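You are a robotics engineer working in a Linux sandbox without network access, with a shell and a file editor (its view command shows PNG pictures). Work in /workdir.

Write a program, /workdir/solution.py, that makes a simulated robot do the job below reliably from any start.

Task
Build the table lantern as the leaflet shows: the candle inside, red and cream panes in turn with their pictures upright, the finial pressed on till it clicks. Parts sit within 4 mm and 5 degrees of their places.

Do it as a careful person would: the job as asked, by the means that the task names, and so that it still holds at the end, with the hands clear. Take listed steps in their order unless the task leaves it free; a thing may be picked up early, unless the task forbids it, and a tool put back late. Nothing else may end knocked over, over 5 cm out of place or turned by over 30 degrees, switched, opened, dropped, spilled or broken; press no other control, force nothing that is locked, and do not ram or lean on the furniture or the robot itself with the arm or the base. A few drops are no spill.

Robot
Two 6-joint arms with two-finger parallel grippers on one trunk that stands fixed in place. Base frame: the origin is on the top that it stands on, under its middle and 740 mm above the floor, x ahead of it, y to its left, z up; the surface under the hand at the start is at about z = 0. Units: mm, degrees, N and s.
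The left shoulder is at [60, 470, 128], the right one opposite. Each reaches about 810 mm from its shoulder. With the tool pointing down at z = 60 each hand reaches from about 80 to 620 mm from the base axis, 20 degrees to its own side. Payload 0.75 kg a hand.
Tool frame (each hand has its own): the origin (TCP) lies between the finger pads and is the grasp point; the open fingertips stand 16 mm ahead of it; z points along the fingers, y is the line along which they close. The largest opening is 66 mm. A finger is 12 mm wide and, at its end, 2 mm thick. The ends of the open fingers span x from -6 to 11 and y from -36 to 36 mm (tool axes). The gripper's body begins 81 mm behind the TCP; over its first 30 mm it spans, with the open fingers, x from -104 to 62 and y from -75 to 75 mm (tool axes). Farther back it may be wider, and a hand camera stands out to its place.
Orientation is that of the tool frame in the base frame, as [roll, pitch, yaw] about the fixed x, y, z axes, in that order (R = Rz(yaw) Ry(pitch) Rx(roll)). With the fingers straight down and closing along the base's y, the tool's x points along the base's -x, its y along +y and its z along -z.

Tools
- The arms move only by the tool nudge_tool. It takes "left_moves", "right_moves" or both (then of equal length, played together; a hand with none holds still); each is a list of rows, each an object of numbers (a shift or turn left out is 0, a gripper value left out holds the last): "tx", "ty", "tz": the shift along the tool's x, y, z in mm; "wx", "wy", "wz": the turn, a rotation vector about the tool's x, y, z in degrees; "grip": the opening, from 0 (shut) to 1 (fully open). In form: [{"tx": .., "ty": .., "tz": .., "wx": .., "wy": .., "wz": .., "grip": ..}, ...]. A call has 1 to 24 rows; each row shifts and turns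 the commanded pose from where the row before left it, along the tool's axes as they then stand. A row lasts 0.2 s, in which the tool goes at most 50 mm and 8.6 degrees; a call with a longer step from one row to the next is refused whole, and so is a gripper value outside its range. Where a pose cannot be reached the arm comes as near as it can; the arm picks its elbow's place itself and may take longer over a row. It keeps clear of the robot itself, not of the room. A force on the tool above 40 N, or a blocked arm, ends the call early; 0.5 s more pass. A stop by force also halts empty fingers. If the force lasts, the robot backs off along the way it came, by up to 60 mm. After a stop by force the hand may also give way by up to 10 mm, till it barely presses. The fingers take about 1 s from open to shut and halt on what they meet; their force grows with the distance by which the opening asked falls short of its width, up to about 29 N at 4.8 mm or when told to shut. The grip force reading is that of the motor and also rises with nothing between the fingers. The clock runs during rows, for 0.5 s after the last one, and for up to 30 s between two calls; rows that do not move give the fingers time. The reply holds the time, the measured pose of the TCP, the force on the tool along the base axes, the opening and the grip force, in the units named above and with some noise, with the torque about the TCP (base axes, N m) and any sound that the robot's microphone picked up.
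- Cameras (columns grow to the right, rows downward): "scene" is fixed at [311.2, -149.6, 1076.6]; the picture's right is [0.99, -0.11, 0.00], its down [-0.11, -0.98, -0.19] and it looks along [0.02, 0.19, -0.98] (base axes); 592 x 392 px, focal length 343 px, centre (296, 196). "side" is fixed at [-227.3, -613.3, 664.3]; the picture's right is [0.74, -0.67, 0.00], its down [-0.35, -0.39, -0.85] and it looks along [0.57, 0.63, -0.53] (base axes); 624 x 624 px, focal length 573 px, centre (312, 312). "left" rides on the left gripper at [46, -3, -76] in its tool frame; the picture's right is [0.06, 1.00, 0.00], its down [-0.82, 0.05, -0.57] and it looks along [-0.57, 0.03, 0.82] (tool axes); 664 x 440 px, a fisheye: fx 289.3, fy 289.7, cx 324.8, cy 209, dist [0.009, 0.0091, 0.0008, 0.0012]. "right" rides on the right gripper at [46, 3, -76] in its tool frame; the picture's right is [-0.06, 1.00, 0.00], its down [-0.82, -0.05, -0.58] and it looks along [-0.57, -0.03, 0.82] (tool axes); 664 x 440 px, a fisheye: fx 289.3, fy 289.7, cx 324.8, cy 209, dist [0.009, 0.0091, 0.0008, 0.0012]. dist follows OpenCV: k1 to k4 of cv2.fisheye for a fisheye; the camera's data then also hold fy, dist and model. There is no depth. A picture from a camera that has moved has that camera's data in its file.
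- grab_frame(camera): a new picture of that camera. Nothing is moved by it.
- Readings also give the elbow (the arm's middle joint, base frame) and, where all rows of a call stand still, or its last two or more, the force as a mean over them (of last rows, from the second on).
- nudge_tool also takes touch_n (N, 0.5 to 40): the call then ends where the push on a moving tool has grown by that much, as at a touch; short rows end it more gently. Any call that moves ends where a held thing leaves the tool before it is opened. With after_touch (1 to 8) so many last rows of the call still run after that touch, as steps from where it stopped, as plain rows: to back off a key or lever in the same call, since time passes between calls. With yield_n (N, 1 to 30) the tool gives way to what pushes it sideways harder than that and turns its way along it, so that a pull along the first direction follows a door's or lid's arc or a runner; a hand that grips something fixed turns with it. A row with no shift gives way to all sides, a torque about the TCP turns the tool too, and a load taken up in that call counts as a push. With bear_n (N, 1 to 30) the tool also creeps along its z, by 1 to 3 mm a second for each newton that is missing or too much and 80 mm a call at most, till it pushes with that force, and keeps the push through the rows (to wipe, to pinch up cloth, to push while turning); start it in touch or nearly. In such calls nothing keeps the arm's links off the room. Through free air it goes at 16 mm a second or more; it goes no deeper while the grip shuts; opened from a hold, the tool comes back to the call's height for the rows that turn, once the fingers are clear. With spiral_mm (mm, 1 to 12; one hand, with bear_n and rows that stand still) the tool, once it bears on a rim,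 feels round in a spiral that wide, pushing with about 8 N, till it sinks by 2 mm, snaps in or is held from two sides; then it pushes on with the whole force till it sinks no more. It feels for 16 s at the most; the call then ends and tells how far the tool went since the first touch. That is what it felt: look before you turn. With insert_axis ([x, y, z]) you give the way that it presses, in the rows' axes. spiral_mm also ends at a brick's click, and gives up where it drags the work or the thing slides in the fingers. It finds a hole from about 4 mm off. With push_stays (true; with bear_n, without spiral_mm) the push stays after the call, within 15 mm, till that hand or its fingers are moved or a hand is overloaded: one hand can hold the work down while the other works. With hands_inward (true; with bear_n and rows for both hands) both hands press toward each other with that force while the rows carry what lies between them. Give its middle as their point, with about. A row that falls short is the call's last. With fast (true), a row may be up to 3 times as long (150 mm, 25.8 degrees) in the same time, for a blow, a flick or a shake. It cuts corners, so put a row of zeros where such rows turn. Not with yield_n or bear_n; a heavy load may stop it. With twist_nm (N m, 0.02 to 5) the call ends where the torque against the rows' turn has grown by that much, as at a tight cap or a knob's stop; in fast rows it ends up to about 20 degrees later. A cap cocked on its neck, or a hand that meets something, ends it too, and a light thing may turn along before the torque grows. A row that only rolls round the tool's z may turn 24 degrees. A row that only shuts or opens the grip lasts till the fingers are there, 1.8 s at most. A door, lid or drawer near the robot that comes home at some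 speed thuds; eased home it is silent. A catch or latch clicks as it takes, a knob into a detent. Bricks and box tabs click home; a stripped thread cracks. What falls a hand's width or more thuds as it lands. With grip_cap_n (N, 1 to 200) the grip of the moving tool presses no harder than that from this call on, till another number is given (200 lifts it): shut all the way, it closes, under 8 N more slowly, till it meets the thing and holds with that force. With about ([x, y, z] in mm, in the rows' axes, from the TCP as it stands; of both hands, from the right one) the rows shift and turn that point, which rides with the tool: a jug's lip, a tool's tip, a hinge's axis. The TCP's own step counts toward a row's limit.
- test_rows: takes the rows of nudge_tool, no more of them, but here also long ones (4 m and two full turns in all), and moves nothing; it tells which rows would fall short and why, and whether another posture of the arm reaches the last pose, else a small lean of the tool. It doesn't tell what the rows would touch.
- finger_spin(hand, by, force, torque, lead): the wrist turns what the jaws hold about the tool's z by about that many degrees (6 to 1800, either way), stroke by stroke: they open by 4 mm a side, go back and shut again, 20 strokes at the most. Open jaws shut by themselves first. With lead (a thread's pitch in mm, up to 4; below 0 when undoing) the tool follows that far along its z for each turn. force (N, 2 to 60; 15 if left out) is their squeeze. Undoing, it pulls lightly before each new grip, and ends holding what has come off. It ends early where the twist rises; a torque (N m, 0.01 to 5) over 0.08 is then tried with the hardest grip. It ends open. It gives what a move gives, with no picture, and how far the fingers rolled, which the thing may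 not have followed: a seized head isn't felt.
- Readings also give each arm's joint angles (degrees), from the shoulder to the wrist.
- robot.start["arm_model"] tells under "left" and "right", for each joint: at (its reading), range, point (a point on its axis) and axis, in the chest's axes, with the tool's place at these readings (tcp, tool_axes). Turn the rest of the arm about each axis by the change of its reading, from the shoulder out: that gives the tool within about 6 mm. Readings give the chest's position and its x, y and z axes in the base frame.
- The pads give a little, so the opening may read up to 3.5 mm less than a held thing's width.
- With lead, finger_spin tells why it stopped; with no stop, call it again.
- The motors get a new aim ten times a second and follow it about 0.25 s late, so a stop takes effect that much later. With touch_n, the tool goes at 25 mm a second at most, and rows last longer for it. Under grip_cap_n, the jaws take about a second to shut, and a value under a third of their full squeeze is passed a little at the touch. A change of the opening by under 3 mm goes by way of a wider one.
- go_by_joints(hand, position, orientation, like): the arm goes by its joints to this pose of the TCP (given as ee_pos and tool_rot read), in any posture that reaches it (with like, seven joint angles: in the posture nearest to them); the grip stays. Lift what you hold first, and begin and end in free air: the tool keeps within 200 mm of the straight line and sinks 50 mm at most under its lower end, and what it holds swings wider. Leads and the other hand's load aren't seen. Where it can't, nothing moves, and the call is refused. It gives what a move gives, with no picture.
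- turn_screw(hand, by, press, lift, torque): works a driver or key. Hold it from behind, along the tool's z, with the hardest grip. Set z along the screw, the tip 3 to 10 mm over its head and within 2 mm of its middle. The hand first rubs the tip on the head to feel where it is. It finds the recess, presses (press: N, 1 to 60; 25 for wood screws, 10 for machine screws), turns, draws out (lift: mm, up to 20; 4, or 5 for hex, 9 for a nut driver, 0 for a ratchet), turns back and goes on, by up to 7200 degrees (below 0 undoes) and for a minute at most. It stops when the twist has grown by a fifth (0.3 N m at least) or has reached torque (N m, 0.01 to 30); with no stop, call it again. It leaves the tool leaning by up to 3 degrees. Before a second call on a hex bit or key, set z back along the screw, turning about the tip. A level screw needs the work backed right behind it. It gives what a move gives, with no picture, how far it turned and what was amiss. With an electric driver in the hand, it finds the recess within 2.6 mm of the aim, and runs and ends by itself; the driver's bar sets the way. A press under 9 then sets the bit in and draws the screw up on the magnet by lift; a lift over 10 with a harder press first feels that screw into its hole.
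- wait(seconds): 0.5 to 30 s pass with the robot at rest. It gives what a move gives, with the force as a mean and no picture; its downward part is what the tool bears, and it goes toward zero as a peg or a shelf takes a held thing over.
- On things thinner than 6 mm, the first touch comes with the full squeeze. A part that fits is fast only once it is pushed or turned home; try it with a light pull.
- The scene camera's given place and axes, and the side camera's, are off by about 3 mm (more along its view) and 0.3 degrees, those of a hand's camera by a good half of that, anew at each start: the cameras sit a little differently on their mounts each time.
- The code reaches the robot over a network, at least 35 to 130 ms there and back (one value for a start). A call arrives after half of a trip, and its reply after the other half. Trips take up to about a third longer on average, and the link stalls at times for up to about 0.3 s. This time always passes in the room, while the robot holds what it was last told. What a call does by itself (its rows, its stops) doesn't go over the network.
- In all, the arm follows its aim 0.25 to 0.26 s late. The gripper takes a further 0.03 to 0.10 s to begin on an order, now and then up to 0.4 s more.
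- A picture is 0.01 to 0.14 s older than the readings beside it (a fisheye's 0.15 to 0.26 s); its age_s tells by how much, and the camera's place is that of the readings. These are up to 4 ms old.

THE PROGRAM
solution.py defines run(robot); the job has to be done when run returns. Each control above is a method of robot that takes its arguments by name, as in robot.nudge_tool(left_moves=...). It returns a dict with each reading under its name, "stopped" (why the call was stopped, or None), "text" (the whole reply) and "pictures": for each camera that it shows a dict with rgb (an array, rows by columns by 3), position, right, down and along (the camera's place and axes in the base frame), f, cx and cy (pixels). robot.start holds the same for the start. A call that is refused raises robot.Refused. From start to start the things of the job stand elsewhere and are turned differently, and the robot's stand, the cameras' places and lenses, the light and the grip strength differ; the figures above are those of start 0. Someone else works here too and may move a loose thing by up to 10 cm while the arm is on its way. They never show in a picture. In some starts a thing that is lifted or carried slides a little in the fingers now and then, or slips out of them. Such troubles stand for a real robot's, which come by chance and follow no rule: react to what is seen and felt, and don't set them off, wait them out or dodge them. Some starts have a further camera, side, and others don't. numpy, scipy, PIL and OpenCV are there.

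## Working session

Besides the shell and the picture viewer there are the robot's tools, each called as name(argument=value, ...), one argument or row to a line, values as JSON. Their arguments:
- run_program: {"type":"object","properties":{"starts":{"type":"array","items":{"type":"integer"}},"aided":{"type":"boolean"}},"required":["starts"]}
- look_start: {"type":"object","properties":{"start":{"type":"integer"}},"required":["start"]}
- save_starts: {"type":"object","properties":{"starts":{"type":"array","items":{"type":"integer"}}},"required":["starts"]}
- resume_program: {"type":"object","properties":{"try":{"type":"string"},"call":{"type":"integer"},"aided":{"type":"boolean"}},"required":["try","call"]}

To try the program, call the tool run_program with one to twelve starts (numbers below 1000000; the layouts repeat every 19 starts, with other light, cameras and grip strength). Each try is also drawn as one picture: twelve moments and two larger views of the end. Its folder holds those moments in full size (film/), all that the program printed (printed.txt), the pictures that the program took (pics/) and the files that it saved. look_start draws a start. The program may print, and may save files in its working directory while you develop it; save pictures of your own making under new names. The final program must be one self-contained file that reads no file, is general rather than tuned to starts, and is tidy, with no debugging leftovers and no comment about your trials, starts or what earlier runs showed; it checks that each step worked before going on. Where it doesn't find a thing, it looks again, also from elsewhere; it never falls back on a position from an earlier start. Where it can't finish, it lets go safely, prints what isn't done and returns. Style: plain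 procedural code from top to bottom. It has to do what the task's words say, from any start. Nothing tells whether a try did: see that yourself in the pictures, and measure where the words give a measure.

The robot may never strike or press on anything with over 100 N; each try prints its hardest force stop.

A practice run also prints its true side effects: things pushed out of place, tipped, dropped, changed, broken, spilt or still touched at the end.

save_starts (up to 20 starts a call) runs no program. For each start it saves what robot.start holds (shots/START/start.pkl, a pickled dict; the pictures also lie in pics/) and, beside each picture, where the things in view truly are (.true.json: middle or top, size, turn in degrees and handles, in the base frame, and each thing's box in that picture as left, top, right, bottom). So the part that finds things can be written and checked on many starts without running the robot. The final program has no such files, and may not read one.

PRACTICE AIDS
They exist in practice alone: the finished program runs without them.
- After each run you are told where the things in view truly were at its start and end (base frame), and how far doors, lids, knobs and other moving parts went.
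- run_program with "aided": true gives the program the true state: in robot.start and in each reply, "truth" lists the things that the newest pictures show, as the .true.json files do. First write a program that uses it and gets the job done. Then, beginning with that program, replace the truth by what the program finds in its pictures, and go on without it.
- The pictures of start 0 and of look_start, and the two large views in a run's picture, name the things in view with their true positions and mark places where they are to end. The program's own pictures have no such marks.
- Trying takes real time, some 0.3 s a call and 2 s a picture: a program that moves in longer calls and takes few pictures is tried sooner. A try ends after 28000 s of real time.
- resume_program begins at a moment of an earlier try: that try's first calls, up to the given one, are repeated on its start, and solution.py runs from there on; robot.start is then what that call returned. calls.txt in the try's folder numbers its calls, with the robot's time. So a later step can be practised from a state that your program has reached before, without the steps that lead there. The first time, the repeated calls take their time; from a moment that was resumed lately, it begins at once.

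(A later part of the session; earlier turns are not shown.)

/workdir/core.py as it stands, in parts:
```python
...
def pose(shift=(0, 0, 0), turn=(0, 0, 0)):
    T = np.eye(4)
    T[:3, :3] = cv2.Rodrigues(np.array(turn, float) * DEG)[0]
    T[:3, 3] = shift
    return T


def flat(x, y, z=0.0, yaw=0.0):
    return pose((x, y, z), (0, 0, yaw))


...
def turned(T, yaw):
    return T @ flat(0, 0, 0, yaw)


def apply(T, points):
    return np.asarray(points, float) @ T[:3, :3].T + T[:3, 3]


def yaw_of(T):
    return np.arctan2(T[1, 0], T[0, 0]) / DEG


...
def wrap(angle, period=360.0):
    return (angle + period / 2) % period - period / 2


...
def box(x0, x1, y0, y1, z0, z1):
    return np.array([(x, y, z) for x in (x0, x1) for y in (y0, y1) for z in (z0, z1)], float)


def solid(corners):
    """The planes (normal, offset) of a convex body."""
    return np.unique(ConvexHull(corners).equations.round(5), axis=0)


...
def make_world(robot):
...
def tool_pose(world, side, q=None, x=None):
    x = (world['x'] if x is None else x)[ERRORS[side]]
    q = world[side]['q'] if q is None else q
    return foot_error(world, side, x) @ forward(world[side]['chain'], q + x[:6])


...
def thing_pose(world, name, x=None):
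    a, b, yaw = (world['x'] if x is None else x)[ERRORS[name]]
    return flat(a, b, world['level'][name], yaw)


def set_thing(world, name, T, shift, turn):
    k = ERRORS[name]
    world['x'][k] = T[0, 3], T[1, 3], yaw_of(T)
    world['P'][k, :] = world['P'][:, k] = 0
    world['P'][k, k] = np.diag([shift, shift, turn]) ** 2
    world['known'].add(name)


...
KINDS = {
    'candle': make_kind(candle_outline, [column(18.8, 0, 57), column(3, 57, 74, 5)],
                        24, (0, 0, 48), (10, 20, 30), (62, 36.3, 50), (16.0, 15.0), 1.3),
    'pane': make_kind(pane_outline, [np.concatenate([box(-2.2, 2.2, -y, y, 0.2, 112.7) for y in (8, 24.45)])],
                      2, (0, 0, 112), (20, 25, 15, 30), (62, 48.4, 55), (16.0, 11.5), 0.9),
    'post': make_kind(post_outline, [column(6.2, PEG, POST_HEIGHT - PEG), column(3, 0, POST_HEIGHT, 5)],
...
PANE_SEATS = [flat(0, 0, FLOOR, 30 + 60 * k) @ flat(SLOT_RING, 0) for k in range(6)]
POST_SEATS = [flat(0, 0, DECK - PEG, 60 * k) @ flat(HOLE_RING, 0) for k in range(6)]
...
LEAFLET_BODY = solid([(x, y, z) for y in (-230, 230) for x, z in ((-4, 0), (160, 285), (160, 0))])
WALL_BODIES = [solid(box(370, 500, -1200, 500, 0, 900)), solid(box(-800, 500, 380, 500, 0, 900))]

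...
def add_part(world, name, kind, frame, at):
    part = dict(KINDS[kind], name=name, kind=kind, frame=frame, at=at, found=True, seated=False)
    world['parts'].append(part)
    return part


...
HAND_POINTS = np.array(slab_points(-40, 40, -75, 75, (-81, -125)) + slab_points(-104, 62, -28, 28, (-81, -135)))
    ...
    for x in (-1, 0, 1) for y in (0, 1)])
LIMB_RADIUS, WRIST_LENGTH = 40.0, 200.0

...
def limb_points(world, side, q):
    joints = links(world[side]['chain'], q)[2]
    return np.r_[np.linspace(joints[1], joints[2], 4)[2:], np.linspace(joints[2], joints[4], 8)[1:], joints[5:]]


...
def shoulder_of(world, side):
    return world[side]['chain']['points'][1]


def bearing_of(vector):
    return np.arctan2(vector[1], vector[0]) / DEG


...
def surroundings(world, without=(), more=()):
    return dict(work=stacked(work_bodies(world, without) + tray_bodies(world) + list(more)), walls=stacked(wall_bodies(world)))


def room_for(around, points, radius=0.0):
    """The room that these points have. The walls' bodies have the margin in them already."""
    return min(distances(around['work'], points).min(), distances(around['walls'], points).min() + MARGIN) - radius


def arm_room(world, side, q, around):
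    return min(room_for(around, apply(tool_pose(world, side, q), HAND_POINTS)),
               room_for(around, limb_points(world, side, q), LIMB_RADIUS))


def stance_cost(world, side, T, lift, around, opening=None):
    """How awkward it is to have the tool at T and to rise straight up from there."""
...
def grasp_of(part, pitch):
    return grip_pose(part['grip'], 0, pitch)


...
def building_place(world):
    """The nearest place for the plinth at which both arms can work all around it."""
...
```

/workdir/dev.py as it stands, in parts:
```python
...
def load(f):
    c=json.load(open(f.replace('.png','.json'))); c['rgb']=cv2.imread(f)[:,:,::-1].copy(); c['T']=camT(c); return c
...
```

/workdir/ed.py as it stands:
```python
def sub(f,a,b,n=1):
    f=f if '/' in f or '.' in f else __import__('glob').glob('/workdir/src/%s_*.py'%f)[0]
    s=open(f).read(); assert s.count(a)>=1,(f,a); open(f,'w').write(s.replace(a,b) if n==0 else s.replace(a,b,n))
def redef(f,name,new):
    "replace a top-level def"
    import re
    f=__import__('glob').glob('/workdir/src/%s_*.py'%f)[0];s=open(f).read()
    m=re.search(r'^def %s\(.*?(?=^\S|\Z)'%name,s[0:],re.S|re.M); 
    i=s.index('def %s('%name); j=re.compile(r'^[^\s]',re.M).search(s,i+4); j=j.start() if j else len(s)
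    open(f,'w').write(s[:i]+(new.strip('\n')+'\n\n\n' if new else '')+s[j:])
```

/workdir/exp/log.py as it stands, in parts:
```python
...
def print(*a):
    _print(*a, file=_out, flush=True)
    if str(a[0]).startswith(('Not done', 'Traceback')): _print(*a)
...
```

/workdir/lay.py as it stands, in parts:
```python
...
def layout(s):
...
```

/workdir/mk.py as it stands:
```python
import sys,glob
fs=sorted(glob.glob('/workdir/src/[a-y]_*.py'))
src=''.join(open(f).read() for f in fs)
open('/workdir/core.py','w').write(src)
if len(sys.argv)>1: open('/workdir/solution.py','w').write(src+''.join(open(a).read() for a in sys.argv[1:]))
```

View /workdir/start0/pics/000_side.png

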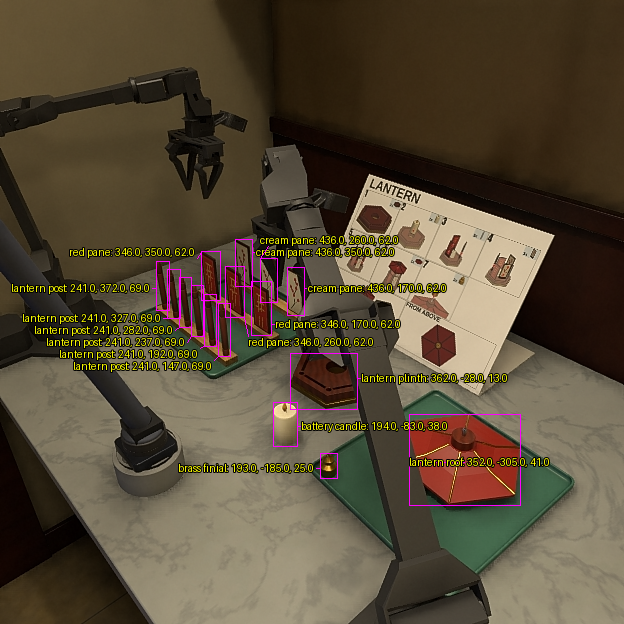

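```bash
cd /workdir && cat off.py lg.py; ls runs runs/014_start14; ls exp
```

```text
from lay import *
import core
def fake(s,L=None,verbose=False):
    st=pickle.load(open(f'shots/{s}/start.pkl','rb'));L=L or layout(s)
    class R: start=st
    w=make_world(R);out=[];rows=[0]
    def drive(w,side,path,learning=True): w[side]['q']=np.array(path[-1]);rows[0]+=len(path)+2.5;return True
    def grip(w,side,o):
        if o==0:
            p=min(w['parts'],key=lambda p:norm(apply(part_pose(w,p),p['grip'])-tool_pose(w,side)[:3,3]));o=p['width'] if norm(apply(part_pose(w,p),p['grip'])-tool_pose(w,side)[:3,3])<5 else 52
        w[side]['opening']=o;rows[0]+=10
    def hv(w,side): rows[0]+=4;w['sounds']='click';return dict(tool=tool_pose(w,side),side=side)
    core.drive=drive;core.go_on=drive;core.set_grip=grip;core.hand_view=hv
    core.see=lambda w,v,n,y=0:thing_pose(w,n);core.see_part=lambda w,v,p,T,*a:T;core.fit=lambda v,o,T,*a:dict(T=T,score=1,share=1)
    core.print=lambda *a:None if 'off by' in str(a) else out.append(str(a))
    if not hasattr(core,'pc'): core.pc=core.plan_carry;core.sa=core.set_aside
    def pc(w,p,*a):
        r=core.pc(w,p,*a);out.append('%s%.1f%s'%(p['name'][:2],r['cost'],'' if 'side' not in r else r['side'][0]+'%d'%round(lean_of(r['grasp']@np.diag([1,-1,-1,1])))));return r
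    core.plan_carry=pc
    core.set_aside=lambda w,p,k:(out.append('ASIDE'),core.sa(w,p,k))
    for n in('plinth','rack','roof'): set_thing(w,n,L[n],1,1)
    w['tray']=L['rack']@flat(-17,-538);w['leaflet']=L['rack']@flat(160,-250)
    for k,at in enumerate(RACKED_PANES): add_part(w,'pane%d'%k,'pane','rack',at)['red']=k<3
    for k,at in enumerate(RACKED_POSTS): add_part(w,'post%d'%k,'post','rack',at)
    add_part(w,'roof','roof','roof',np.eye(4))
    for n in('candle','finial'): add_part(w,n,n,None,flat(*L[n][:3,3]))
    for side in SIDES: w[side]['calibrated']=True
    t=time.time()
    try:
        for side in SIDES: park(w,side)
        persist(make_room,w,tries=2);out.append('drag%s'%(thing_pose(w,'plinth')-L['plinth'])[:2,3].round())
        for part,seat in build_order(w): persist(mount,w,part,'roof' if part['kind']=='finial' else 'plinth',seat,tries=1)
        for side in SIDES: park(w,side)
    except Trouble as e: out.append('FAIL %s'%e)
    print(s,' '.join(out),'cpu %.0f sim %.0f'%(time.time()-t,rows[0]*.2),flush=True)
if __name__=='__main__':
    for s in map(int,sys.argv[1:]): fake(s)
from dv import *
def load_log(run):
    run=glob.glob(f'runs/{run}*')[0] if not os.path.isdir(f'runs/{run}') else f'runs/{run}'
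    return pickle.load(open(f'{run}/log.pkl','rb'))
def view_of(e):
    v=e['v']
    if 'rgb' not in v:
        v['rgb']=(cv2.imdecode(e['jpg'],1) if 'jpg' in e else e['rgb']).astype(np.float32);v['light']=(v['rgb']/255)**GAMMA
    return v
def outline_of(n):
    return (lambda eye: placed_edges(ROOF_SEAT, roof_outline(eye - ROOF_SEAT[:3, 3]))) if n=='lantern' else getattr(core,n+'_outline')
def draw(e,s=1,boxp=None):
    v=view_of(e);items=[]
    for f in e.get('fits',[]):
        ed=f['edges']
        items.append(apply(v['T']@inv(f['cam'])@f['r']['T'],ed[:,:3]))
    return show(v,items,s,boxp or (0,0,v['rgb'].shape[1],v['rgb'].shape[0]))
if __name__=='__main__':
    L=load_log(sys.argv[1]);nc=int(sys.argv[2]);s=float(sys.argv[3])
    ims=[]
    for a in sys.argv[4:]:
        i,_,b=a.partition(':');b=tuple(map(int,b.split(','))) if b else None
        e=L[int(i.rstrip('n'))]
        im=draw(dict(e,fits=[]) if i.endswith('n') else e,s,b);cv2.putText(im,'%s %s %.0f'%(i,e['tag'],e['time']),(5,15),0,0.5,(255,255,255));ims.append(im)
    save('v/a.png',ims,nc)
runs:
002_start1
003_start14
004_start14
005_start14
006_start0
006_start15
007_start0
008_start1
009_start1
012_start0
012_start14
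013_start0
013_start14
014_start14
014_start2
014_start5
014_start7
015_start5
016_start7

runs/014_start14:
calls.txt
film
film.png
log.pkl
log.txt
pics
printed.txt
solution.py
base.py
e1.py
e2.py
e3.py
e4.py
log.py
```

```bash
cd /workdir && cat lay.py dv.py; cat > f1.py <<'EOF'
from ed import *
sub('h',"solid(box(-800, 500, 380, 500, 0, 900))]","solid(box(-800, 500, 325, 500, 0, 900))]")
sub('h',"LIMB_RADIUS, WRIST_LENGTH = 40.0, 200.0","LIMB_RADIUS, ELBOW_RADIUS, WRIST_LENGTH = 40.0, 76.0, 200.0")
redef('i','arm_room','''
def arm_room(world, side, q, around):
    limbs = limb_points(world, side, q)
    return min(room_for(around, apply(tool_pose(world, side, q), HAND_POINTS)),
               room_for(around, limbs, LIMB_RADIUS), room_for(around, limbs[1:2], ELBOW_RADIUS))
''')
EOF
python3 f1.py && python3 mk.py && (python3 off.py 0 1 2 3 4 5 6 7 8 9 > o1.txt & python3 off.py 10 11 12 13 14 15 16 17 18 > o2.txt; wait; cat o1.txt o2.txt)
```

```text
from dv import *
def things(s):
    out={}
    for f in sorted(glob.glob(f'shots/{s}/pics/*.true.json')):
        for t in json.load(open(f))['things']:
            key=(t['name'],tuple(np.round(t['centre'][:2])))
            out[key]=t
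    return list(out.values())
def layout(s):
    th=things(s);L={}
    for n,k in [('lantern plinth','plinth'),('lantern roof','roof'),('battery candle','candle'),('brass finial','finial')]:
        a=[t for t in th if t['name']==n]
        L[k]=flat(*a[0]['centre'][:2],a[0]['foot_top_z'][0],a[0]['yaw']) if a else None
    red=sorted([t for t in th if t['name']=='red pane'],key=lambda t:t['centre'][1])
    if len(red)==3:
        d=np.array(red[2]['centre'])-red[0]['centre']
        L['rack']=flat(*red[1]['centre'][:2],0,np.degrees(np.arctan2(-d[0],d[1])))
    return L
if __name__=='__main__':
    for s in range(19):
        L=layout(s);st=pickle.load(open(f'shots/{s}/start.pkl','rb'))
        sl=np.array(st['arm_model']['left']['point'][1]);sr=np.array(st['arm_model']['right']['point'][1])
        f=lambda T:'(%4.0f %4.0f %2.0f %4.0f)'%(*T[:3,3],yaw_of(T)) if T is not None else 'None'
        print(s,*[k[:3]+f(L.get(k)) for k in('rack','plinth','roof','candle','finial')],'dL %.0f dR %.0f'%(norm(L['plinth'][:2,3]-sl[:2]),norm(L['plinth'][:2,3]-sr[:2])),sl,st['right_ee_pos'])
from core import *
import core,pickle,json,glob,os,time,sys
from dev import gam,grid,save,plot,poseT,JJ
from scipy.optimize import least_squares
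np.set_printoptions(precision=2,suppress=True,linewidth=220)
def loadpic(f):
    c=json.load(open(f.replace('.png','.json'))); c['rgb']=cv2.imread(f)[:,:,::-1].copy(); return c
def show(view,items,s=2,boxp=None,pad=15,bodies=()):
    "items: (outline,T) pairs or point arrays"
    P=[]
    for it in items:
        if isinstance(it,tuple):
            e=visible_edges(view,it[0],it[1],it[2] if len(it)>2 else bodies);P.append(project(view,apply(it[1],e[:,:3])))
        else: P.append(project(view,it))
    im=gam(np.clip(view['rgb'],0,255))
    if boxp is None:
        A=np.concatenate(P) if P else np.zeros((0,2))
        boxp=(0,0,im.shape[1],im.shape[0]) if len(A)==0 else (max(0,int(A[:,0].min())-pad),max(0,int(A[:,1].min())-pad),int(A[:,0].max())+pad,int(A[:,1].max())+pad)
    x0,y0,x1,y1=boxp
    im=cv2.resize(im[y0:y1,x0:x1],None,fx=s,fy=s,interpolation=cv2.INTER_CUBIC)
    for uv,col in zip(P,[(0,255,0),(0,255,255),(255,0,255),(255,255,0)]*9):
        for u,v in uv:
            if abs(u)<5000 and abs(v)<5000: cv2.circle(im,(int(((u-x0+.5)*s-.5)*8),int(((v-y0+.5)*s-.5)*8)),4,col,-1,cv2.LINE_AA,3)
    return im
def rect(view,T,a,b,ra,rb,s=5,step=10):
    A,B=np.meshgrid(np.arange(ra[0]*s,ra[1]*s)/s,np.arange(rb[0]*s,rb[1]*s)/s)
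    X=apply(T,A[...,None]*np.array(a,float)+B[...,None]*np.array(b,float))
    im=np.clip(cv2.remap(view['rgb'],project(view,X).astype(np.float32),None,cv2.INTER_CUBIC),0,255)
    return grid(im,ra,rb,s,step)
0 fi0.3r10 drag[-102.   43.] ca0.0l10 pa0.4l20 pa0.4l20 pa0.4l20 pa0.4l20 pa0.5l20 pa0.0l20 po0.3l28 po0.3l20 po0.2l20 po0.2l20 po0.3l20 po0.3l20 ro0.0r10 fi0.2r10 cpu 24 sim 529
1 fi0.0r10 drag[-69.  24.] ca0.6r10 pa0.4l20 pa0.5l20 pa0.4l20 pa0.4l20 pa0.6l20 pa0.1l20 po0.3l28 po0.2l20 po0.2l20 po0.2l20 po0.3l20 po0.3l20 ro0.1r10 fi0.1r10 cpu 24 sim 532
2 ASIDE ca0.5r30 fi2.3r20 drag[-61.  -2.] ca0.0l10 pa0.5l20 pa0.5l20 pa0.2l20 pa0.2l20 pa0.2l20 pa0.2l20 po0.3l20 po0.3l20 po0.2l20 po0.2l20 po0.3l20 po0.4l20 ro0.3r20 fi2.3r20 cpu 20 sim 556
3 fi2.0r20 drag[-39.  19.] ca0.1r10 pa0.4l20 pa0.8l20 pa1.2l20 pa0.5l20 pa0.6l20 pa0.2l20 po0.6l20 ('Trouble: the left arm cannot reach there.',) FAIL the left arm cannot reach there cpu 13 sim 290
4 fi0.5r20 drag[-72.   2.] ca0.0l10 pa0.3l20 pa0.7l20 pa0.2l20 pa0.3l20 pa0.6l20 pa0.1l20 po0.3l28 po0.1l20 po0.1l20 po0.2l20 po0.2l20 po0.2l20 ro0.3r20 fi0.6r20 cpu 23 sim 518
5 fi0.1r10 drag[-32.  39.] ca0.1r10 pa0.4l20 pa0.5l20 pa1.3l20 pa0.5l20 pa0.5l20 pa0.0l20 po0.4l20 po0.4l20 po0.2l20 po0.4l20 po1.0l20 po0.8l20 ro0.0r10 fi0.1r10 cpu 24 sim 551
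6 fi0.6r10 drag[-4. 12.] ca0.1r10 pa0.5l20 pa0.8l20 pa1.2l20 pa0.3l20 pa0.6l20 pa0.2l20 po0.6l28 po0.3l20 po0.2l20 po0.4l20 po1.0l20 po0.8l20 ro0.0r10 fi0.5r10 cpu 22 sim 550
7 fi1.4r10 drag[-2. 13.] ca0.7r20 pa0.5l20 pa1.2l20 pa1.1l20 pa0.4l20 pa0.8l20 pa0.4l20 po0.6l28 po0.2l20 po0.3l20 po1.0l28 po2.2l28 po1.4l28 ro0.1r10 fi1.4r10 cpu 28 sim 543
8 fi1.9r10 drag[-10.  29.] ca0.1r10 pa0.4l20 pa1.2l20 pa1.1l20 pa0.4l20 pa0.7l20 pa0.3l20 po0.6l28 po0.3l20 po0.3l20 po0.8l20 po1.7l28 po1.9l28 ro0.0r10 fi1.9r10 cpu 22 sim 561
9 fi1.6r20 drag[-22.  38.] ca0.0r10 pa0.4l20 pa0.9l20 pa1.2l20 pa0.5l20 pa0.6l20 pa0.4l20 po0.6l28 po0.3l20 po0.3l20 po1.0l28 po2.2l28 po1.4l28 ro0.1r10 fi2.7r30 cpu 5 sim 560
10 fiinf ASIDE fi0.1l10 drag[-110.   17.] ca0.3r10 pa0.6l20 pa0.6l20 pa0.2l20 pa0.3l20 pa0.2l20 pa0.2l20 po0.3l28 po0.4l20 po0.2l20 po0.2l20 po0.3l20 po0.3l20 ro0.1r10 fi0.0l10 cpu 26 sim 566
11 fi0.1r10 drag[0. 0.] ca0.0r10 pa0.3l20 pa0.3l20 pa0.2l20 pa0.1l20 pa0.5l20 pa0.2l20 po0.0l20 po0.1l20 po0.3l20 po0.2l20 po0.3l20 po0.4l20 ro0.0r10 fi0.1r10 cpu 27 sim 512
12 fiinf ASIDE fi0.0r10 drag[-61.  -2.] ca0.3r10 pa0.3l20 pa0.3l20 pa0.4l20 pa0.4l20 pa0.4l20 pa0.0l20 po0.3l20 po0.3l20 po0.2l20 po0.2l20 po0.3l20 po0.4l20 ro0.3r20 fi0.0l10 cpu 23 sim 560
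13 fi0.6r10 drag[0. 0.] ca0.0l10 pa0.7l20 pa2.5l30 pa1.2l20 pa0.6l20 pa2.0l30 pa0.2l20 po0.6l28 po0.3l20 po0.3l20 po0.7l20 po1.4l28 po1.4l28 ro0.0r10 fi0.6r10 cpu 25 sim 532
14 fi0.1l10 drag[0. 0.] ca0.0r10 pa0.3l20 pa0.3l20 pa0.2l20 pa0.1l20 pa0.2l20 pa0.1l20 po0.0l20 po0.1l20 po0.2l20 po0.2l20 po0.3l20 po0.4l20 ro0.0r10 fi0.0l10 cpu 15 sim 510
15 fi0.5r10 drag[0. 0.] ca0.9r10 pa0.3l20 pa0.5l20 pa0.5l20 pa0.1l20 pa0.3l20 pa0.2l20 po0.2l20 po0.2l20 po0.2l20 po0.4l20 po0.5l20 po0.7l20 ro0.3r10 fi0.6l10 cpu 22 sim 518
16 fi1.6r20 drag[-43.  -2.] ca0.0r10 pa0.3l20 pa0.3l20 pa0.4l20 pa0.4l20 pa0.5l20 pa0.0l20 po0.3l20 po0.3l20 po0.2l20 po0.2l20 po0.3l20 po0.4l20 ro0.4r20 fi1.6r20 cpu 18 sim 536
17 fi0.8r20 drag[0. 0.] ca0.1l10 pa0.3l20 pa0.5l20 pa1.2l20 pa0.1l20 pa0.3l20 pa0.8l20 po0.1l20 po0.2l20 po0.2l20 po0.5l20 po1.0l20 po0.8l20 ro0.0r10 fi0.8r10 cpu 27 sim 512
18 fi0.4r10 drag[-5. 36.] ca0.1r10 pa0.6l20 pa0.6l20 pa0.2l20 pa0.3l20 pa0.2l20 pa0.2l20 po0.3l28 po0.4l20 po0.2l20 po0.2l20 po0.3l20 po0.3l20 ro0.0r10 fi0.2r10 cpu 15 sim 536
```

```bash
cd /workdir && awk '/== mount post/{f=1} f' runs/014_start14/log.txt | cut -c1-170 | head -150
```

```text
 402.8 == mount post 1
 402.8  plan post 1 {'cost': 0.01, 'side': 'left', 'grasp': 20, 'first': 300.0, 'second': 15.0}
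 404.7   grip left 30 30.4
 407.3   travel left [234. 201. 202.] [-0.31 -0.03  1.98] [ 57. -20. 118.   2.  59.  -0.]
     fit 61 rack 1.00 178 [-0.67 -0.08  0.44  0.05 -0.03 -0.  ]
     fit 61 post 0.89 160 [-0.51 -1.02  0.17 -0.15 -0.18 -0.03]
     fit 62 rack 0.99 187 [-0.52  0.01  0.39  0.06 -0.05  0.1 ]
     fit 62 post 0.92 160 [-0.27 -0.91 -0.06 -0.04 -0.1  -0.02]
 415.2   settle [ 0.47 -0.04  0.89] [ 0.05 -0.15  0.15]
 416.7   grip left 0 11.5
 420.9   travel left [139.  82. 283.] [-2.62 -1.44 -1.3 ] [81. -5. 88. -3. 75. 14.]
     fit 63 post 0.73 147 [ 4.39 -8.51  0.41 -3.95 -2.12  0.  ]
     fit 63 post 0.76 147 [ 4.52 -8.87  1.67 -4.77 -2.45  0.  ]
     fit 63 plinth 0.64 453 [-0.55 -0.08  0.14 -0.01  0.13  0.09]
     fit 64 post 0.79 119 [-1.36  2.41  0.06  1.14  0.62 -0.  ]
     fit 64 post 0.83 114 [ 0.82 -1.47 -0.26 -0.48 -0.39 -0.  ]
     fit 64 plinth 0.72 191 [-0.01  0.21  0.2  -0.02 -0.1  -0.04]
 431.5   settle [-0.04  0.6   0.73] [-0.08 -0.16  0.26]
     fit 65 post 0.86 105 [-0.29  0.59  0.37  0.1   0.08  0.  ]
     fit 65 post 0.85 105 [ 0.49 -0.84  0.7  -0.6  -0.39 -0.  ]
     fit 65 plinth 0.62 218 [-0.11  0.21  0.35  0.01  0.   -0.07]
 435.8   settle [-0.08 -1.    0.21] [-0.18 -0.11 -0.04]
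 435.8   try from [ 0.9  -0.42 18.22  0.04 -0.21 -0.04] in hand [ 0.95  0.17  0.71  0.16 -0.7   0.  ]
 437.4   go_on [-0.21  0.05  1.53 -0.09 -0.07 -0.06] [-0.1, -0.7, 3.2]
 438.4   go_on [-0.03  0.39 -0.91  0.18  0.06 -0.06] [0.1, 1.8, 2.4]
     fit 66 post 0.91 88 [ 0.12 -0.4  -0.01 -0.21 -0.07 -0.  ]
     fit 66 post 0.91 88 [ 0.62 -1.25  0.67 -0.82 -0.46 -0.  ]
     fit 66 plinth 0.58 238 [ 0.01  0.33  0.4   0.06  0.05 -0.05]
     fit 66 plinth 0.59 237 [ 0.04  0.38  0.39  0.07  0.06 -0.11]
 439.4   try -> True
 441.5   grip left 22 21.5
     fit 67 plinth 0.70 234 [ 0.51  0.48  0.58 -0.03 -0.12 -0.14]
     fit 67 post 0.94 110 [-0.06 -0.45  0.3  -0.41 -0.07 -0.  ]
post 1 sits off by [ 0.4  -0.22  0.3  -0.07 -0.41 -0.  ]
   TRUE lantern post off [ 0.18 -0.77] foot 14.0 tilt 0 yaw 15.0
 444.1 == mount post 2
 444.1  plan post 2 {'cost': 0.13, 'side': 'left', 'grasp': 20, 'first': 300.0, 'second': 315.0}
 446.0   grip left 30 30.5
 448.4   travel left [233. 246. 202.] [-1.08 -0.9   5.74] [ 50. -28. 123.   5.  61.  -8.]
     fit 68 rack 1.00 225 [-0.18  0.04  0.66  0.06 -0.1   0.02]
     fit 68 post 0.93 149 [-0.28 -0.21  0.4   0.18 -0.21 -0.01]
     fit 69 rack 1.00 237 [-0.09  0.16  0.53  0.06 -0.09  0.05]
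     fit 69 post 0.93 160 [ 0.11 -0.62  0.09 -0.01 -0.3  -0.01]
 456.6   settle [-0.27 -0.52 -0.21] [ 0.09  0.02 -0.  ]
 457.9   grip left 0 11.5
 461.7   travel left [211. 109. 282.] [-2.35 -0.95 -3.27] [68. -7. 90.  2. 74.  0.]
     fit 70 post 0.77 146 [ 2.12 -4.07 -0.01 -1.63 -1.69  0.  ]
     fit 70 post 0.79 147 [  4.07 -10.25   2.95  -5.94  -3.13   0.  ]
     fit 70 plinth 0.68 517 [ 0.07 -0.35 -0.8   0.08  0.07  0.11]
     fit 71 post 0.55 141 [-4.18 11.09  3.75  5.12  1.69 -0.  ]
     fit 71 post 0.78 120 [-5.87 12.91  4.12  6.72  2.23 -0.  ]
     fit 71 plinth 0.57 288 [-0.05 -0.05 -0.27  0.13 -0.1   0.21]
     fit 71 plinth 0.57 288 [-0.05 -0.02 -0.23  0.15 -0.12  0.23]
 468.6 locate plinth
 474.5   travel left [270. 470. 268.] [-1.99 -1.17  3.35] [ -0. -35. 114.   2.  88.   3.]
 474.5 confirm plinth [182.5  27.5]
 479.2   travel right [182.  27. 175.] [-3.85 -0.36  3.21] [75. 32. 52.  3. 96.  4.]
     fit 73 plinth 0.69 533 [-3.19  5.84 -0.76  0.28  0.17  0.16]
     fit 73 plinth 0.69 533 [-3.19  5.83 -0.74  0.3   0.14 15.16]
     fit 73 plinth 0.69 533 [ -3.19   5.83  -0.75   0.25   0.21 -14.84]
     fit 73 plinth 0.45 552 [ -2.24   5.17   0.19  -0.5    0.33 -28.58]
     fit 73 plinth 0.26 518 [ 12.16   1.38  -0.43  -0.43  -0.2  -14.37]
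Trouble: the plinth was not where it had been.
 480.3 == mount post 2
 485.9   travel right [ 270. -470.  268.] [-0.7   2.02  2.81] [ -2. -35. 114.   4.  90.   3.]
 488.9   travel left [213. 108. 280.] [-0.79 -3.27  4.98] [ 67. -11.  95.   3.  65.  -1.]
     fit 74 post 0.80 150 [ 2.38 -3.91  0.58 -1.63 -1.03  0.  ]
     fit 74 post 0.78 153 [-2.83  7.04 -3.7   3.51  0.61 -0.  ]
     fit 74 plinth 0.69 386 [ 0.71  0.3  -0.52  0.04 -0.07 -0.03]
     fit 75 post 0.98 93 [-1.42  3.06  6.98  1.76  0.85  0.  ]
     fit 75 post 0.98 93 [-5.35 12.67  8.36  6.95  2.21 -0.  ]
     fit 75 plinth 0.61 230 [-0.7   0.73 -0.37  0.14  0.05  0.02]
 501.8   settle [-0.18 -0.04  0.89] [ 0.08  0.14 -0.22]
     fit 76 post 0.78 91 [ 0.51  0.53 -0.09  0.26 -0.24  0.  ]
     fit 76 post 0.67 96 [ 0.37 -5.93  0.13 -2.26 -0.45  0.  ]
     fit 76 plinth 0.60 305 [-0.08  0.5   0.07  0.25 -0.05  0.14]
     fit 76 plinth 0.60 305 [-0.09  0.51  0.09  0.26 -0.07  0.17]
 502.8   try from [-0.52  0.46 18.6   0.22  0.29 -0.11] in hand [-13.35  -0.15   9.39   0.61   7.45   0.04]
 505.3   go_on [ 0.57 -1.45  5.25 -0.6  -0.44  0.01] [-0.2, 1.6, 7.3]
 506.5   try -> False
     fit 77 post 0.61 108 [-6.14  3.66 -0.86  2.07  1.18 -0.  ]
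     fit 77 post 0.74 92 [-9.32  9.71 -6.8   4.46  1.83 -0.  ]
     fit 77 plinth 0.55 271 [-0.26  0.13 -0.69  0.23 -0.29  0.29]
     fit 77 plinth 0.55 271 [-0.26  0.15 -0.64  0.22 -0.28  0.3 ]
 511.1   settle [0.74 0.04 0.84] [-0.11 -0.21 -0.06]
 511.1   try from [ 0.17  0.71 18.84  0.16 -0.18 -0.06] in hand [-13.07  -5.33  -5.31  -0.17   4.82   0.09]
 512.9   go_on [-1.4  -0.88 -1.12 -0.03  0.34 -0.21] [0.1, 0.9, 2.2]
 513.7   go_on [-0.47 -0.85 -0.21  0.08  0.1  -0.28] [0.3, -0.5, 3.1]
     fit 78 post 0.67 95 [-4.47 -2.77  1.43 -0.79  0.73  0.  ]
     fit 78 post 0.69 101 [-6.47 22.89 -9.21  6.39 -0.06 -0.  ]
     fit 78 plinth 0.55 277 [-0.31  0.06 -0.76  0.15 -0.2   0.3 ]
     fit 78 plinth 0.55 277 [-0.32  0.04 -0.77  0.17 -0.2   0.29]
 517.1   try -> False
     fit 79 post 0.60 102 [-4.87  1.35  0.11  0.79  0.84 -0.  ]
     fit 79 post 0.98 83 [-4.41 10.68  9.09  5.43  1.37 -0.  ]
     fit 79 plinth 0.55 259 [-0.25  0.6  -0.16  0.12 -0.24  0.39]
     fit 79 plinth 0.55 258 [-0.25  0.58 -0.22  0.13 -0.25  0.38]
 521.8   settle [ 0.1  -0.16 -0.87] [0.17 0.07 0.12]
 521.8   try from [ 0.14  0.04 17.14 -0.    0.18  0.12] in hand [-10.94  -0.29   9.82   0.59   5.57  -0.13]
 523.4   go_on [ 1.02 -2.91  7.51 -1.05 -0.39  0.04] [1.1, -4.0, 11.2]
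 524.5   try -> False
 527.2   settle [-0.69 -0.07  0.7 ] [-0.05  0.06  0.07]
     fit 80 post 0.62 91 [ 0.79  0.78  0.26  0.3  -0.39 -0.  ]
     fit 80 post 0.61 85 [-8.58  7.87 -3.13  3.78  1.79 -0.  ]
     fit 80 plinth 0.58 278 [-0.14  0.44 -0.15  0.23 -0.19  0.17]
     fit 80 plinth 0.57 278 [-0.15  0.44 -0.16  0.22 -0.18  0.17]
 533.5   settle [ 0.73  0.45 -1.61] [ 0.11 -0.09  0.25]
 533.5   try from [-0.21  0.84 16.39  0.12  0.08  0.25] in hand [-10.62  -5.27  -2.19  -0.36   4.17   0.08]
 535.0   go_on [ 0.23  0.23  1.37 -0.   -0.3  -0.19] [2.7, -1.6, 3.8]
 535.8   go_on [-1.11 -0.58 -0.93 -0.06  0.07 -0.28] [0.3, -1.1, 2.8]
     fit 81 post 0.70 93 [-4.39  0.23 -1.82  0.16  0.81 -0.  ]
     fit 81 post 0.74 88 [-4.94 12.15  9.16  6.12  1.67 -0.  ]
     fit 81 plinth 0.56 310 [-0.34  0.31 -0.47  0.16 -0.26  0.33]
     fit 81 plinth 0.56 310 [-0.33  0.35 -0.44  0.13 -0.23  0.32]
 538.7   try -> False
 545.5   settle [-0.1   0.91  0.33] [ 0.15  0.03 -0.11]
     fit 82 post 0.86 94 [-0.75 -0.05 -0.27  0.13  0.47 -0.  ]
     fit 82 post 0.87 92 [-5.48 11.4   8.15  5.98  2.13 -0.  ]
     fit 82 plinth 0.54 308 [-0.25  0.46 -0.26  0.19 -0.29  0.36]
     fit 82 plinth 0.56 307 [-0.27  0.47 -0.24  0.22 -0.33  0.41]
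 546.6   try from [-0.53 -0.53 17.94 -0.36  0.34 -0.11] in hand [-12.66  -1.2    9.82   0.11   6.61  -0.04]
 549.1   go_on [-0.64 -1.77  4.38 -0.67 -0.06  0.02] [0.8, -1.7, 9.2]
 550.2   go_on [ 0.1  -2.8   5.7  -1.16 -0.22  0.37] [-0.9, 1.7, 12.1]
     fit 83 post 0.87 86 [-2.64  8.79  0.31  4.21  1.31  0.  ]
     fit 83 post 0.86 86 [-6.73 14.88  7.66  7.86  2.86 -0.  ]
     fit 83 plinth 0.51 288 [-0.51  0.13 -0.54  0.27 -0.33  0.4 ]
     fit 83 plinth 0.50 288 [-0.49  0.17 -0.48  0.27 -0.32  0.39]
 553.4   try -> False
 554.8   settle [ 0.19 -0.48 -1.66] [-0.01 -0.14 -0.1 ]
     fit 84 post 0.64 90 [ 0.92 -1.01  0.42 -0.46 -0.48 -0.  ]
     fit 84 post 0.65 95 [-1.41 -0.96 -2.05  0.85  0.89 -0.  ]
     fit 84 plinth 0.57 282 [-0.54  0.57  0.29  0.43 -0.3   0.32]
     fit 84 plinth 0.56 282 [-0.49  0.57  0.28  0.45 -0.29  0.27]
 560.8   settle [0.51 0.54 0.04] [ 0.06 -0.12  0.36]
 560.8   try from [-0.38  0.66 18.04  0.13  0.01  0.36] in hand [-20.37  -0.07  11.52   0.66  10.41  -0.07]
 562.4   go_on [ 0.7  -1.5   5.11 -0.1  -0.24 -0.13] [0.2, 1.0, 6.7]
 563.5   try -> False
 564.9   settle [0.14 0.3  0.45] [0.16 0.13 0.04]
     fit 85 post 0.62 108 [-4.98  2.6   0.67  1.54  1.13 -0.  ]
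     fit 85 post 0.64 114 [-11.03  17.16  -1.99   7.98   3.11  -0.  ]
     fit 85 plinth 0.57 258 [-0.3   0.17 -0.2   0.39 -0.37  0.27]
     fit 85 plinth 0.57 258 [-0.3   0.15 -0.21  0.38 -0.38  0.28]
 568.3   settle [-0.22 -0.66  1.03] [-0.14 -0.1  -0.01]
 568.3   try from [ 0.5  -0.44 19.03  0.05 -0.16 -0.01] in hand [-19.97  -4.39   1.46  -0.14   8.56   0.14]
 570.0   go_on [-0.58 -0.63 -0.85 -0.09  0.04 -0.09] [-0.4, -0.9, 3.3]
 570.8   go_on [-0.98 -0.31 -0.54  0.    0.08 -0.09] [-0.2, -1.7, 2.6]
     fit 86 post 0.76 80 [-3.01 -0.85 -4.76 -0.53  0.78  0.  ]
     fit 86 post 0.81 89 [-6.91 18.24  7.44  9.76  2.94 -0.  ]
     fit 86 plinth 0.53 290 [-0.46  0.39  0.14  0.43 -0.42  0.47]
     fit 86 plinth 0.53 290 [-0.46  0.38  0.13  0.47 -0.45  0.48]
```

```bash
cd /workdir && python3 lg.py 014_start14 3 0.9 63n 64n 65n 70n 71n 76n 62n 69n 67n
```

```text
(no output)
```

View /workdir/v/a.png

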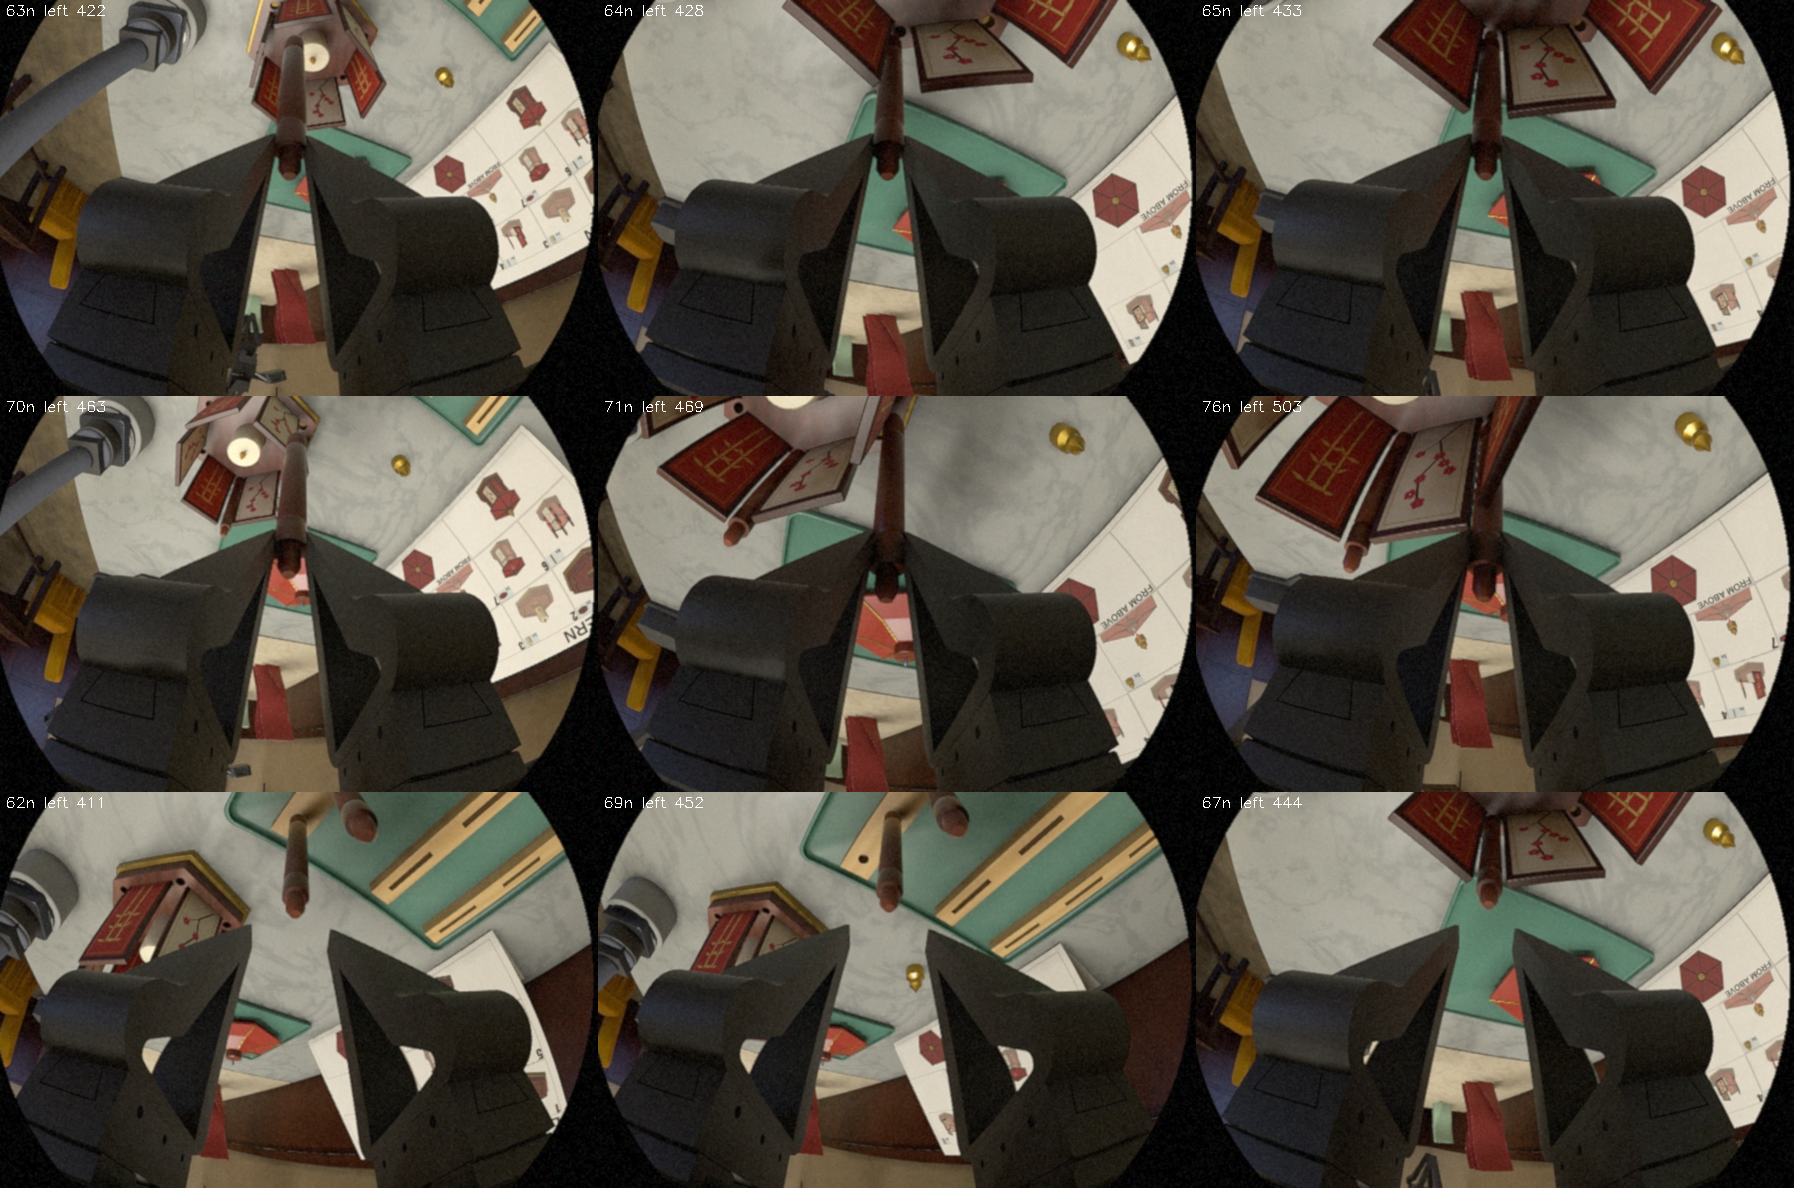

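```bash
cd /workdir && python3 lg.py 014_start14 6 4 63n:290,20,360,210 64n:290,20,360,210 65n:290,20,360,210 71n:290,10,360,200 62n:295,10,365,200 68n:295,0,365,190
```

```text
(no output)
```

View /workdir/v/a.png

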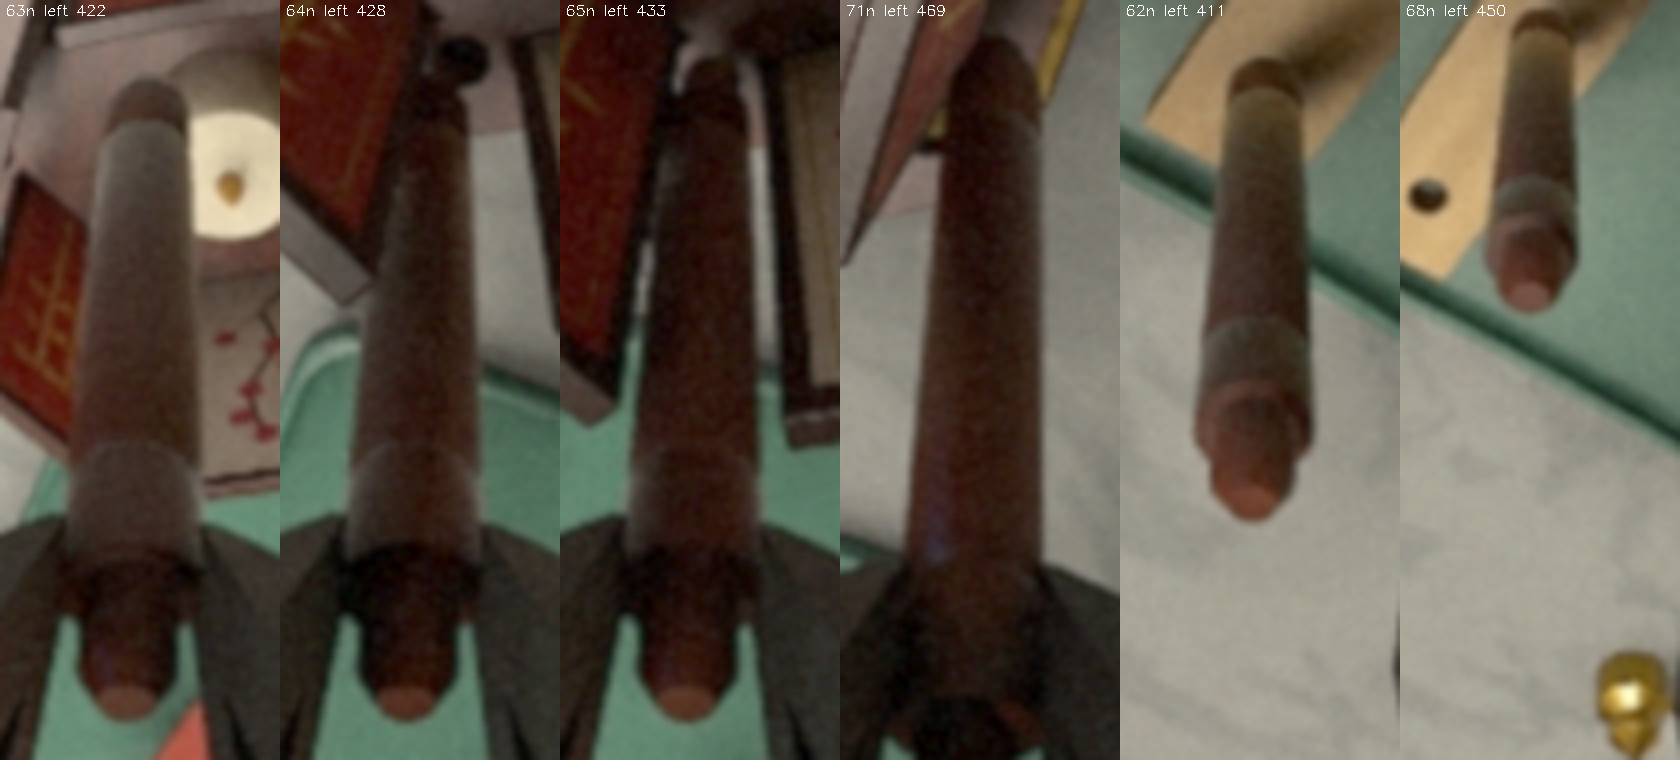

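```bash
cd /workdir && cat > t6.py <<'EOF'
from lay import *
import core
for s in range(19):
    st=pickle.load(open(f'shots/{s}/start.pkl','rb'));L=layout(s)
    class R: start=st
    w=make_world(R)
    for n in('plinth','rack','roof'): set_thing(w,n,L[n],1,1)
    w['tray']=L['rack']@flat(-17,-538);w['leaflet']=L['rack']@flat(160,-250)
    for n in('candle','finial'): add_part(w,n,n,None,flat(*L[n][:3,3]))
    pl=building_place(w);set_thing(w,'plinth',flat(*pl,0,yaw_of(L['plinth'])),1,1)
    for k,at in enumerate(PANE_SEATS): add_part(w,'pane%d'%k,'pane','plinth',at)
    around=surroundings(w);out=[]
    P=thing_pose(w,'plinth')
    for seat in POST_SEATS:
        row=[]
        for yaw in (0,180):
            c=[stance_cost(w,'left',P@pose(14*seat[:3,3]*(1,1,0)/66)@turned(seat,yaw)@grasp_of(KINDS['post'],p),150,around) for p in (20,28,12)]
            row.append('/'.join('%.1f'%x if x<9 else ' - ' for x in c))
        out.append('%4.0f:'%wrap(yaw_of(P@seat)-bearing_of(P[:3,3]-shoulder_of(w,'left')))+' '.join(row))
    print('%2d'%s,' |'.join(sorted(out,key=lambda o:abs(float(o.split(':')[0])))))
EOF
python3 t6.py
```

```text
 0  -20: - /0.2/ -   - / - / -  |  40: - /0.4/ -   - / - / -  | -80: - /0.8/ -   - / - / -  | 100: - / - / -   - / - / -  |-140: - / - /1.0 0.1/0.3/0.0 | 160: - / - /1.7 0.0/0.1/0.0
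 1  -13: - /0.2/ -   - / - / -  |  47: - /0.5/ -   - / - / -  | -73: - /0.7/ -   - / - / -  | 107: - / - / -  0.4/0.4/0.5 |-133: - / - /0.9 0.1/0.3/0.0 | 167: - / - / -  0.0/0.1/0.0
 2   26: - /0.2/ -   - / - / -  | -34: - /0.3/ -   - / - / -  |  86: - /0.8/ -   - / - / -  | -94: - / - / -   - / - / -  | 146: - / - /1.1 0.1/0.3/0.0 |-154: - / - /1.4 0.1/0.2/0.0
 3  -20: - /0.3/ -   - / - / -  |  40: - /0.4/ -   - / - / -  | -80: - / - / -   - / - / -  | 100: - / - / -   - / - / -  |-140: - / - /1.1 0.1/0.3/0.0 | 160: - / - / -  0.1/0.1/0.0
 4   -2: - /0.1/ -   - / - / -  |  58: - /0.5/ -   - / - / -  | -62: - /0.6/ -   - / - / -  | 118: - / - /0.8 0.2/0.3/0.1 |-122: - / - /0.8 0.2/0.3/0.1 | 178: - / - / -  0.0/0.0/0.0
 5   28: - /0.3/ -   - / - / -  | -32: - /0.3/ -   - / - / -  |  88: - / - / -   - / - / -  | -92: - / - / -   - / - / -  | 148: - / - /1.2 0.1/0.2/0.0 |-152: - / - /1.3 0.1/0.2/0.0
 6   -9: - /0.2/ -   - / - / -  |  51: - /0.5/ -   - / - / -  | -69: - /0.7/ -   - / - / -  | 111: - / - / -  0.3/0.4/0.3 |-129: - / - /0.9 0.3/1.5/0.1 | 171: - / - / -  0.0/0.0/0.0
 7    2: - /0.2/ -   - / - / -  | -58: - /0.6/ -   - / - / -  |  62: - /0.6/ -   - / - / -  |-118: - / - / -  0.2/1.0/0.1 | 122: - / - /1.0 0.2/0.3/0.1 |-178: - / - / -  0.0/0.0/0.0
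 8    9: - /0.2/ -   - / - / -  | -51: - /0.5/ -   - / - / -  |  69: - /0.7/ -   - / - / -  |-111: - / - / -  0.2/1.8/0.2 | 129: - / - /0.9 0.2/0.3/0.1 |-171: - / - / -  0.0/0.0/0.0
 9  -13: - /0.2/ -   - / - / -  |  47: - /0.5/ -   - / - / -  | -73: - /0.8/ -   - / - / -  | 107: - / - / -  0.4/0.5/0.5 |-133: - / - /0.9 0.1/0.3/0.0 | 167: - / - / -  0.0/0.1/0.0
10  -29: - /0.3/ -   - / - / -  |  31: - /0.4/ -   - / - / -  | -89: - / - / -   - / - / -  |  91: - / - / -   - / - / -  |-149: - / - /1.3 0.1/0.2/0.0 | 151: - / - / -  0.1/0.2/0.0
11  -14:0.0/0.0/0.4  - / - / -  |  46:0.1/0.2/0.2  - / - / -  | -74:1.5/0.7/ -   - / - / -  | 106:0.2/0.3/0.1 0.2/0.3/0.1 |-134:0.6/ - /0.3 0.6/0.8/0.5 | 166: - / - /1.5 0.0/0.1/0.0
12  -30: - /0.3/ -   - / - / -  |  30: - /0.3/ -   - / - / -  |  90: - /0.9/ -   - / - / -  | -90: - / - / -   - / - / -  | 150: - / - /1.2 0.1/0.2/0.0 |-150: - / - /1.2 0.1/0.2/0.0
13    0: - /0.3/ -   - / - / -  | -60: - / - / -   - / - / -  |  60: - / - / -   - / - / -  |-120: - / - / -   - / - / -  | 120: - / - / -  0.2/0.3/0.1 |-180: - / - / -  0.0/0.0/0.0
14  -11:0.1/0.0/ -   - / - / -  |  49:0.1/0.2/0.4  - / - / -  | -71:0.2/0.3/0.3  - / - / -  | 109:0.2/0.4/0.1 0.2/0.3/0.1 |-131:0.6/ - /0.3  - / - /1.5 | 169: - / - / -  0.0/0.1/0.0
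15  -15: - /0.1/ -   - / - / -  |  45:0.6/0.2/ -   - / - / -  | -75:0.5/0.4/ -   - / - / -  | 105:0.6/0.7/0.4 0.3/0.4/0.2 |-135: - / - /0.5 0.1/0.3/0.0 | 165: - / - /1.7 0.0/0.1/0.0
16  -23: - /0.2/ -   - / - / -  |  37: - /0.3/ -   - / - / -  | -83: - /0.8/ -   - / - / -  |  97: - / - / -   - / - / -  |-143: - / - /1.0 0.1/0.3/0.0 | 157: - / - /1.5 0.1/0.2/0.0
17   20:0.4/0.1/ -   - / - / -  | -40:0.4/0.2/ -   - / - / -  |  80:0.4/0.4/0.6  - / - / -  |-100:1.3/0.5/ -   - / - / -  | 140: - / - /0.6 0.1/0.3/0.0 |-160: - / - /1.4 0.1/0.1/0.0
18   27: - /0.3/ -   - / - / -  | -33: - /0.4/ -   - / - / -  |  87: - / - / -   - / - / -  | -93: - / - / -   - / - / -  | 147: - / - /1.2 0.1/0.3/0.0 |-153: - / - /1.4 0.1/0.2/0.0
```

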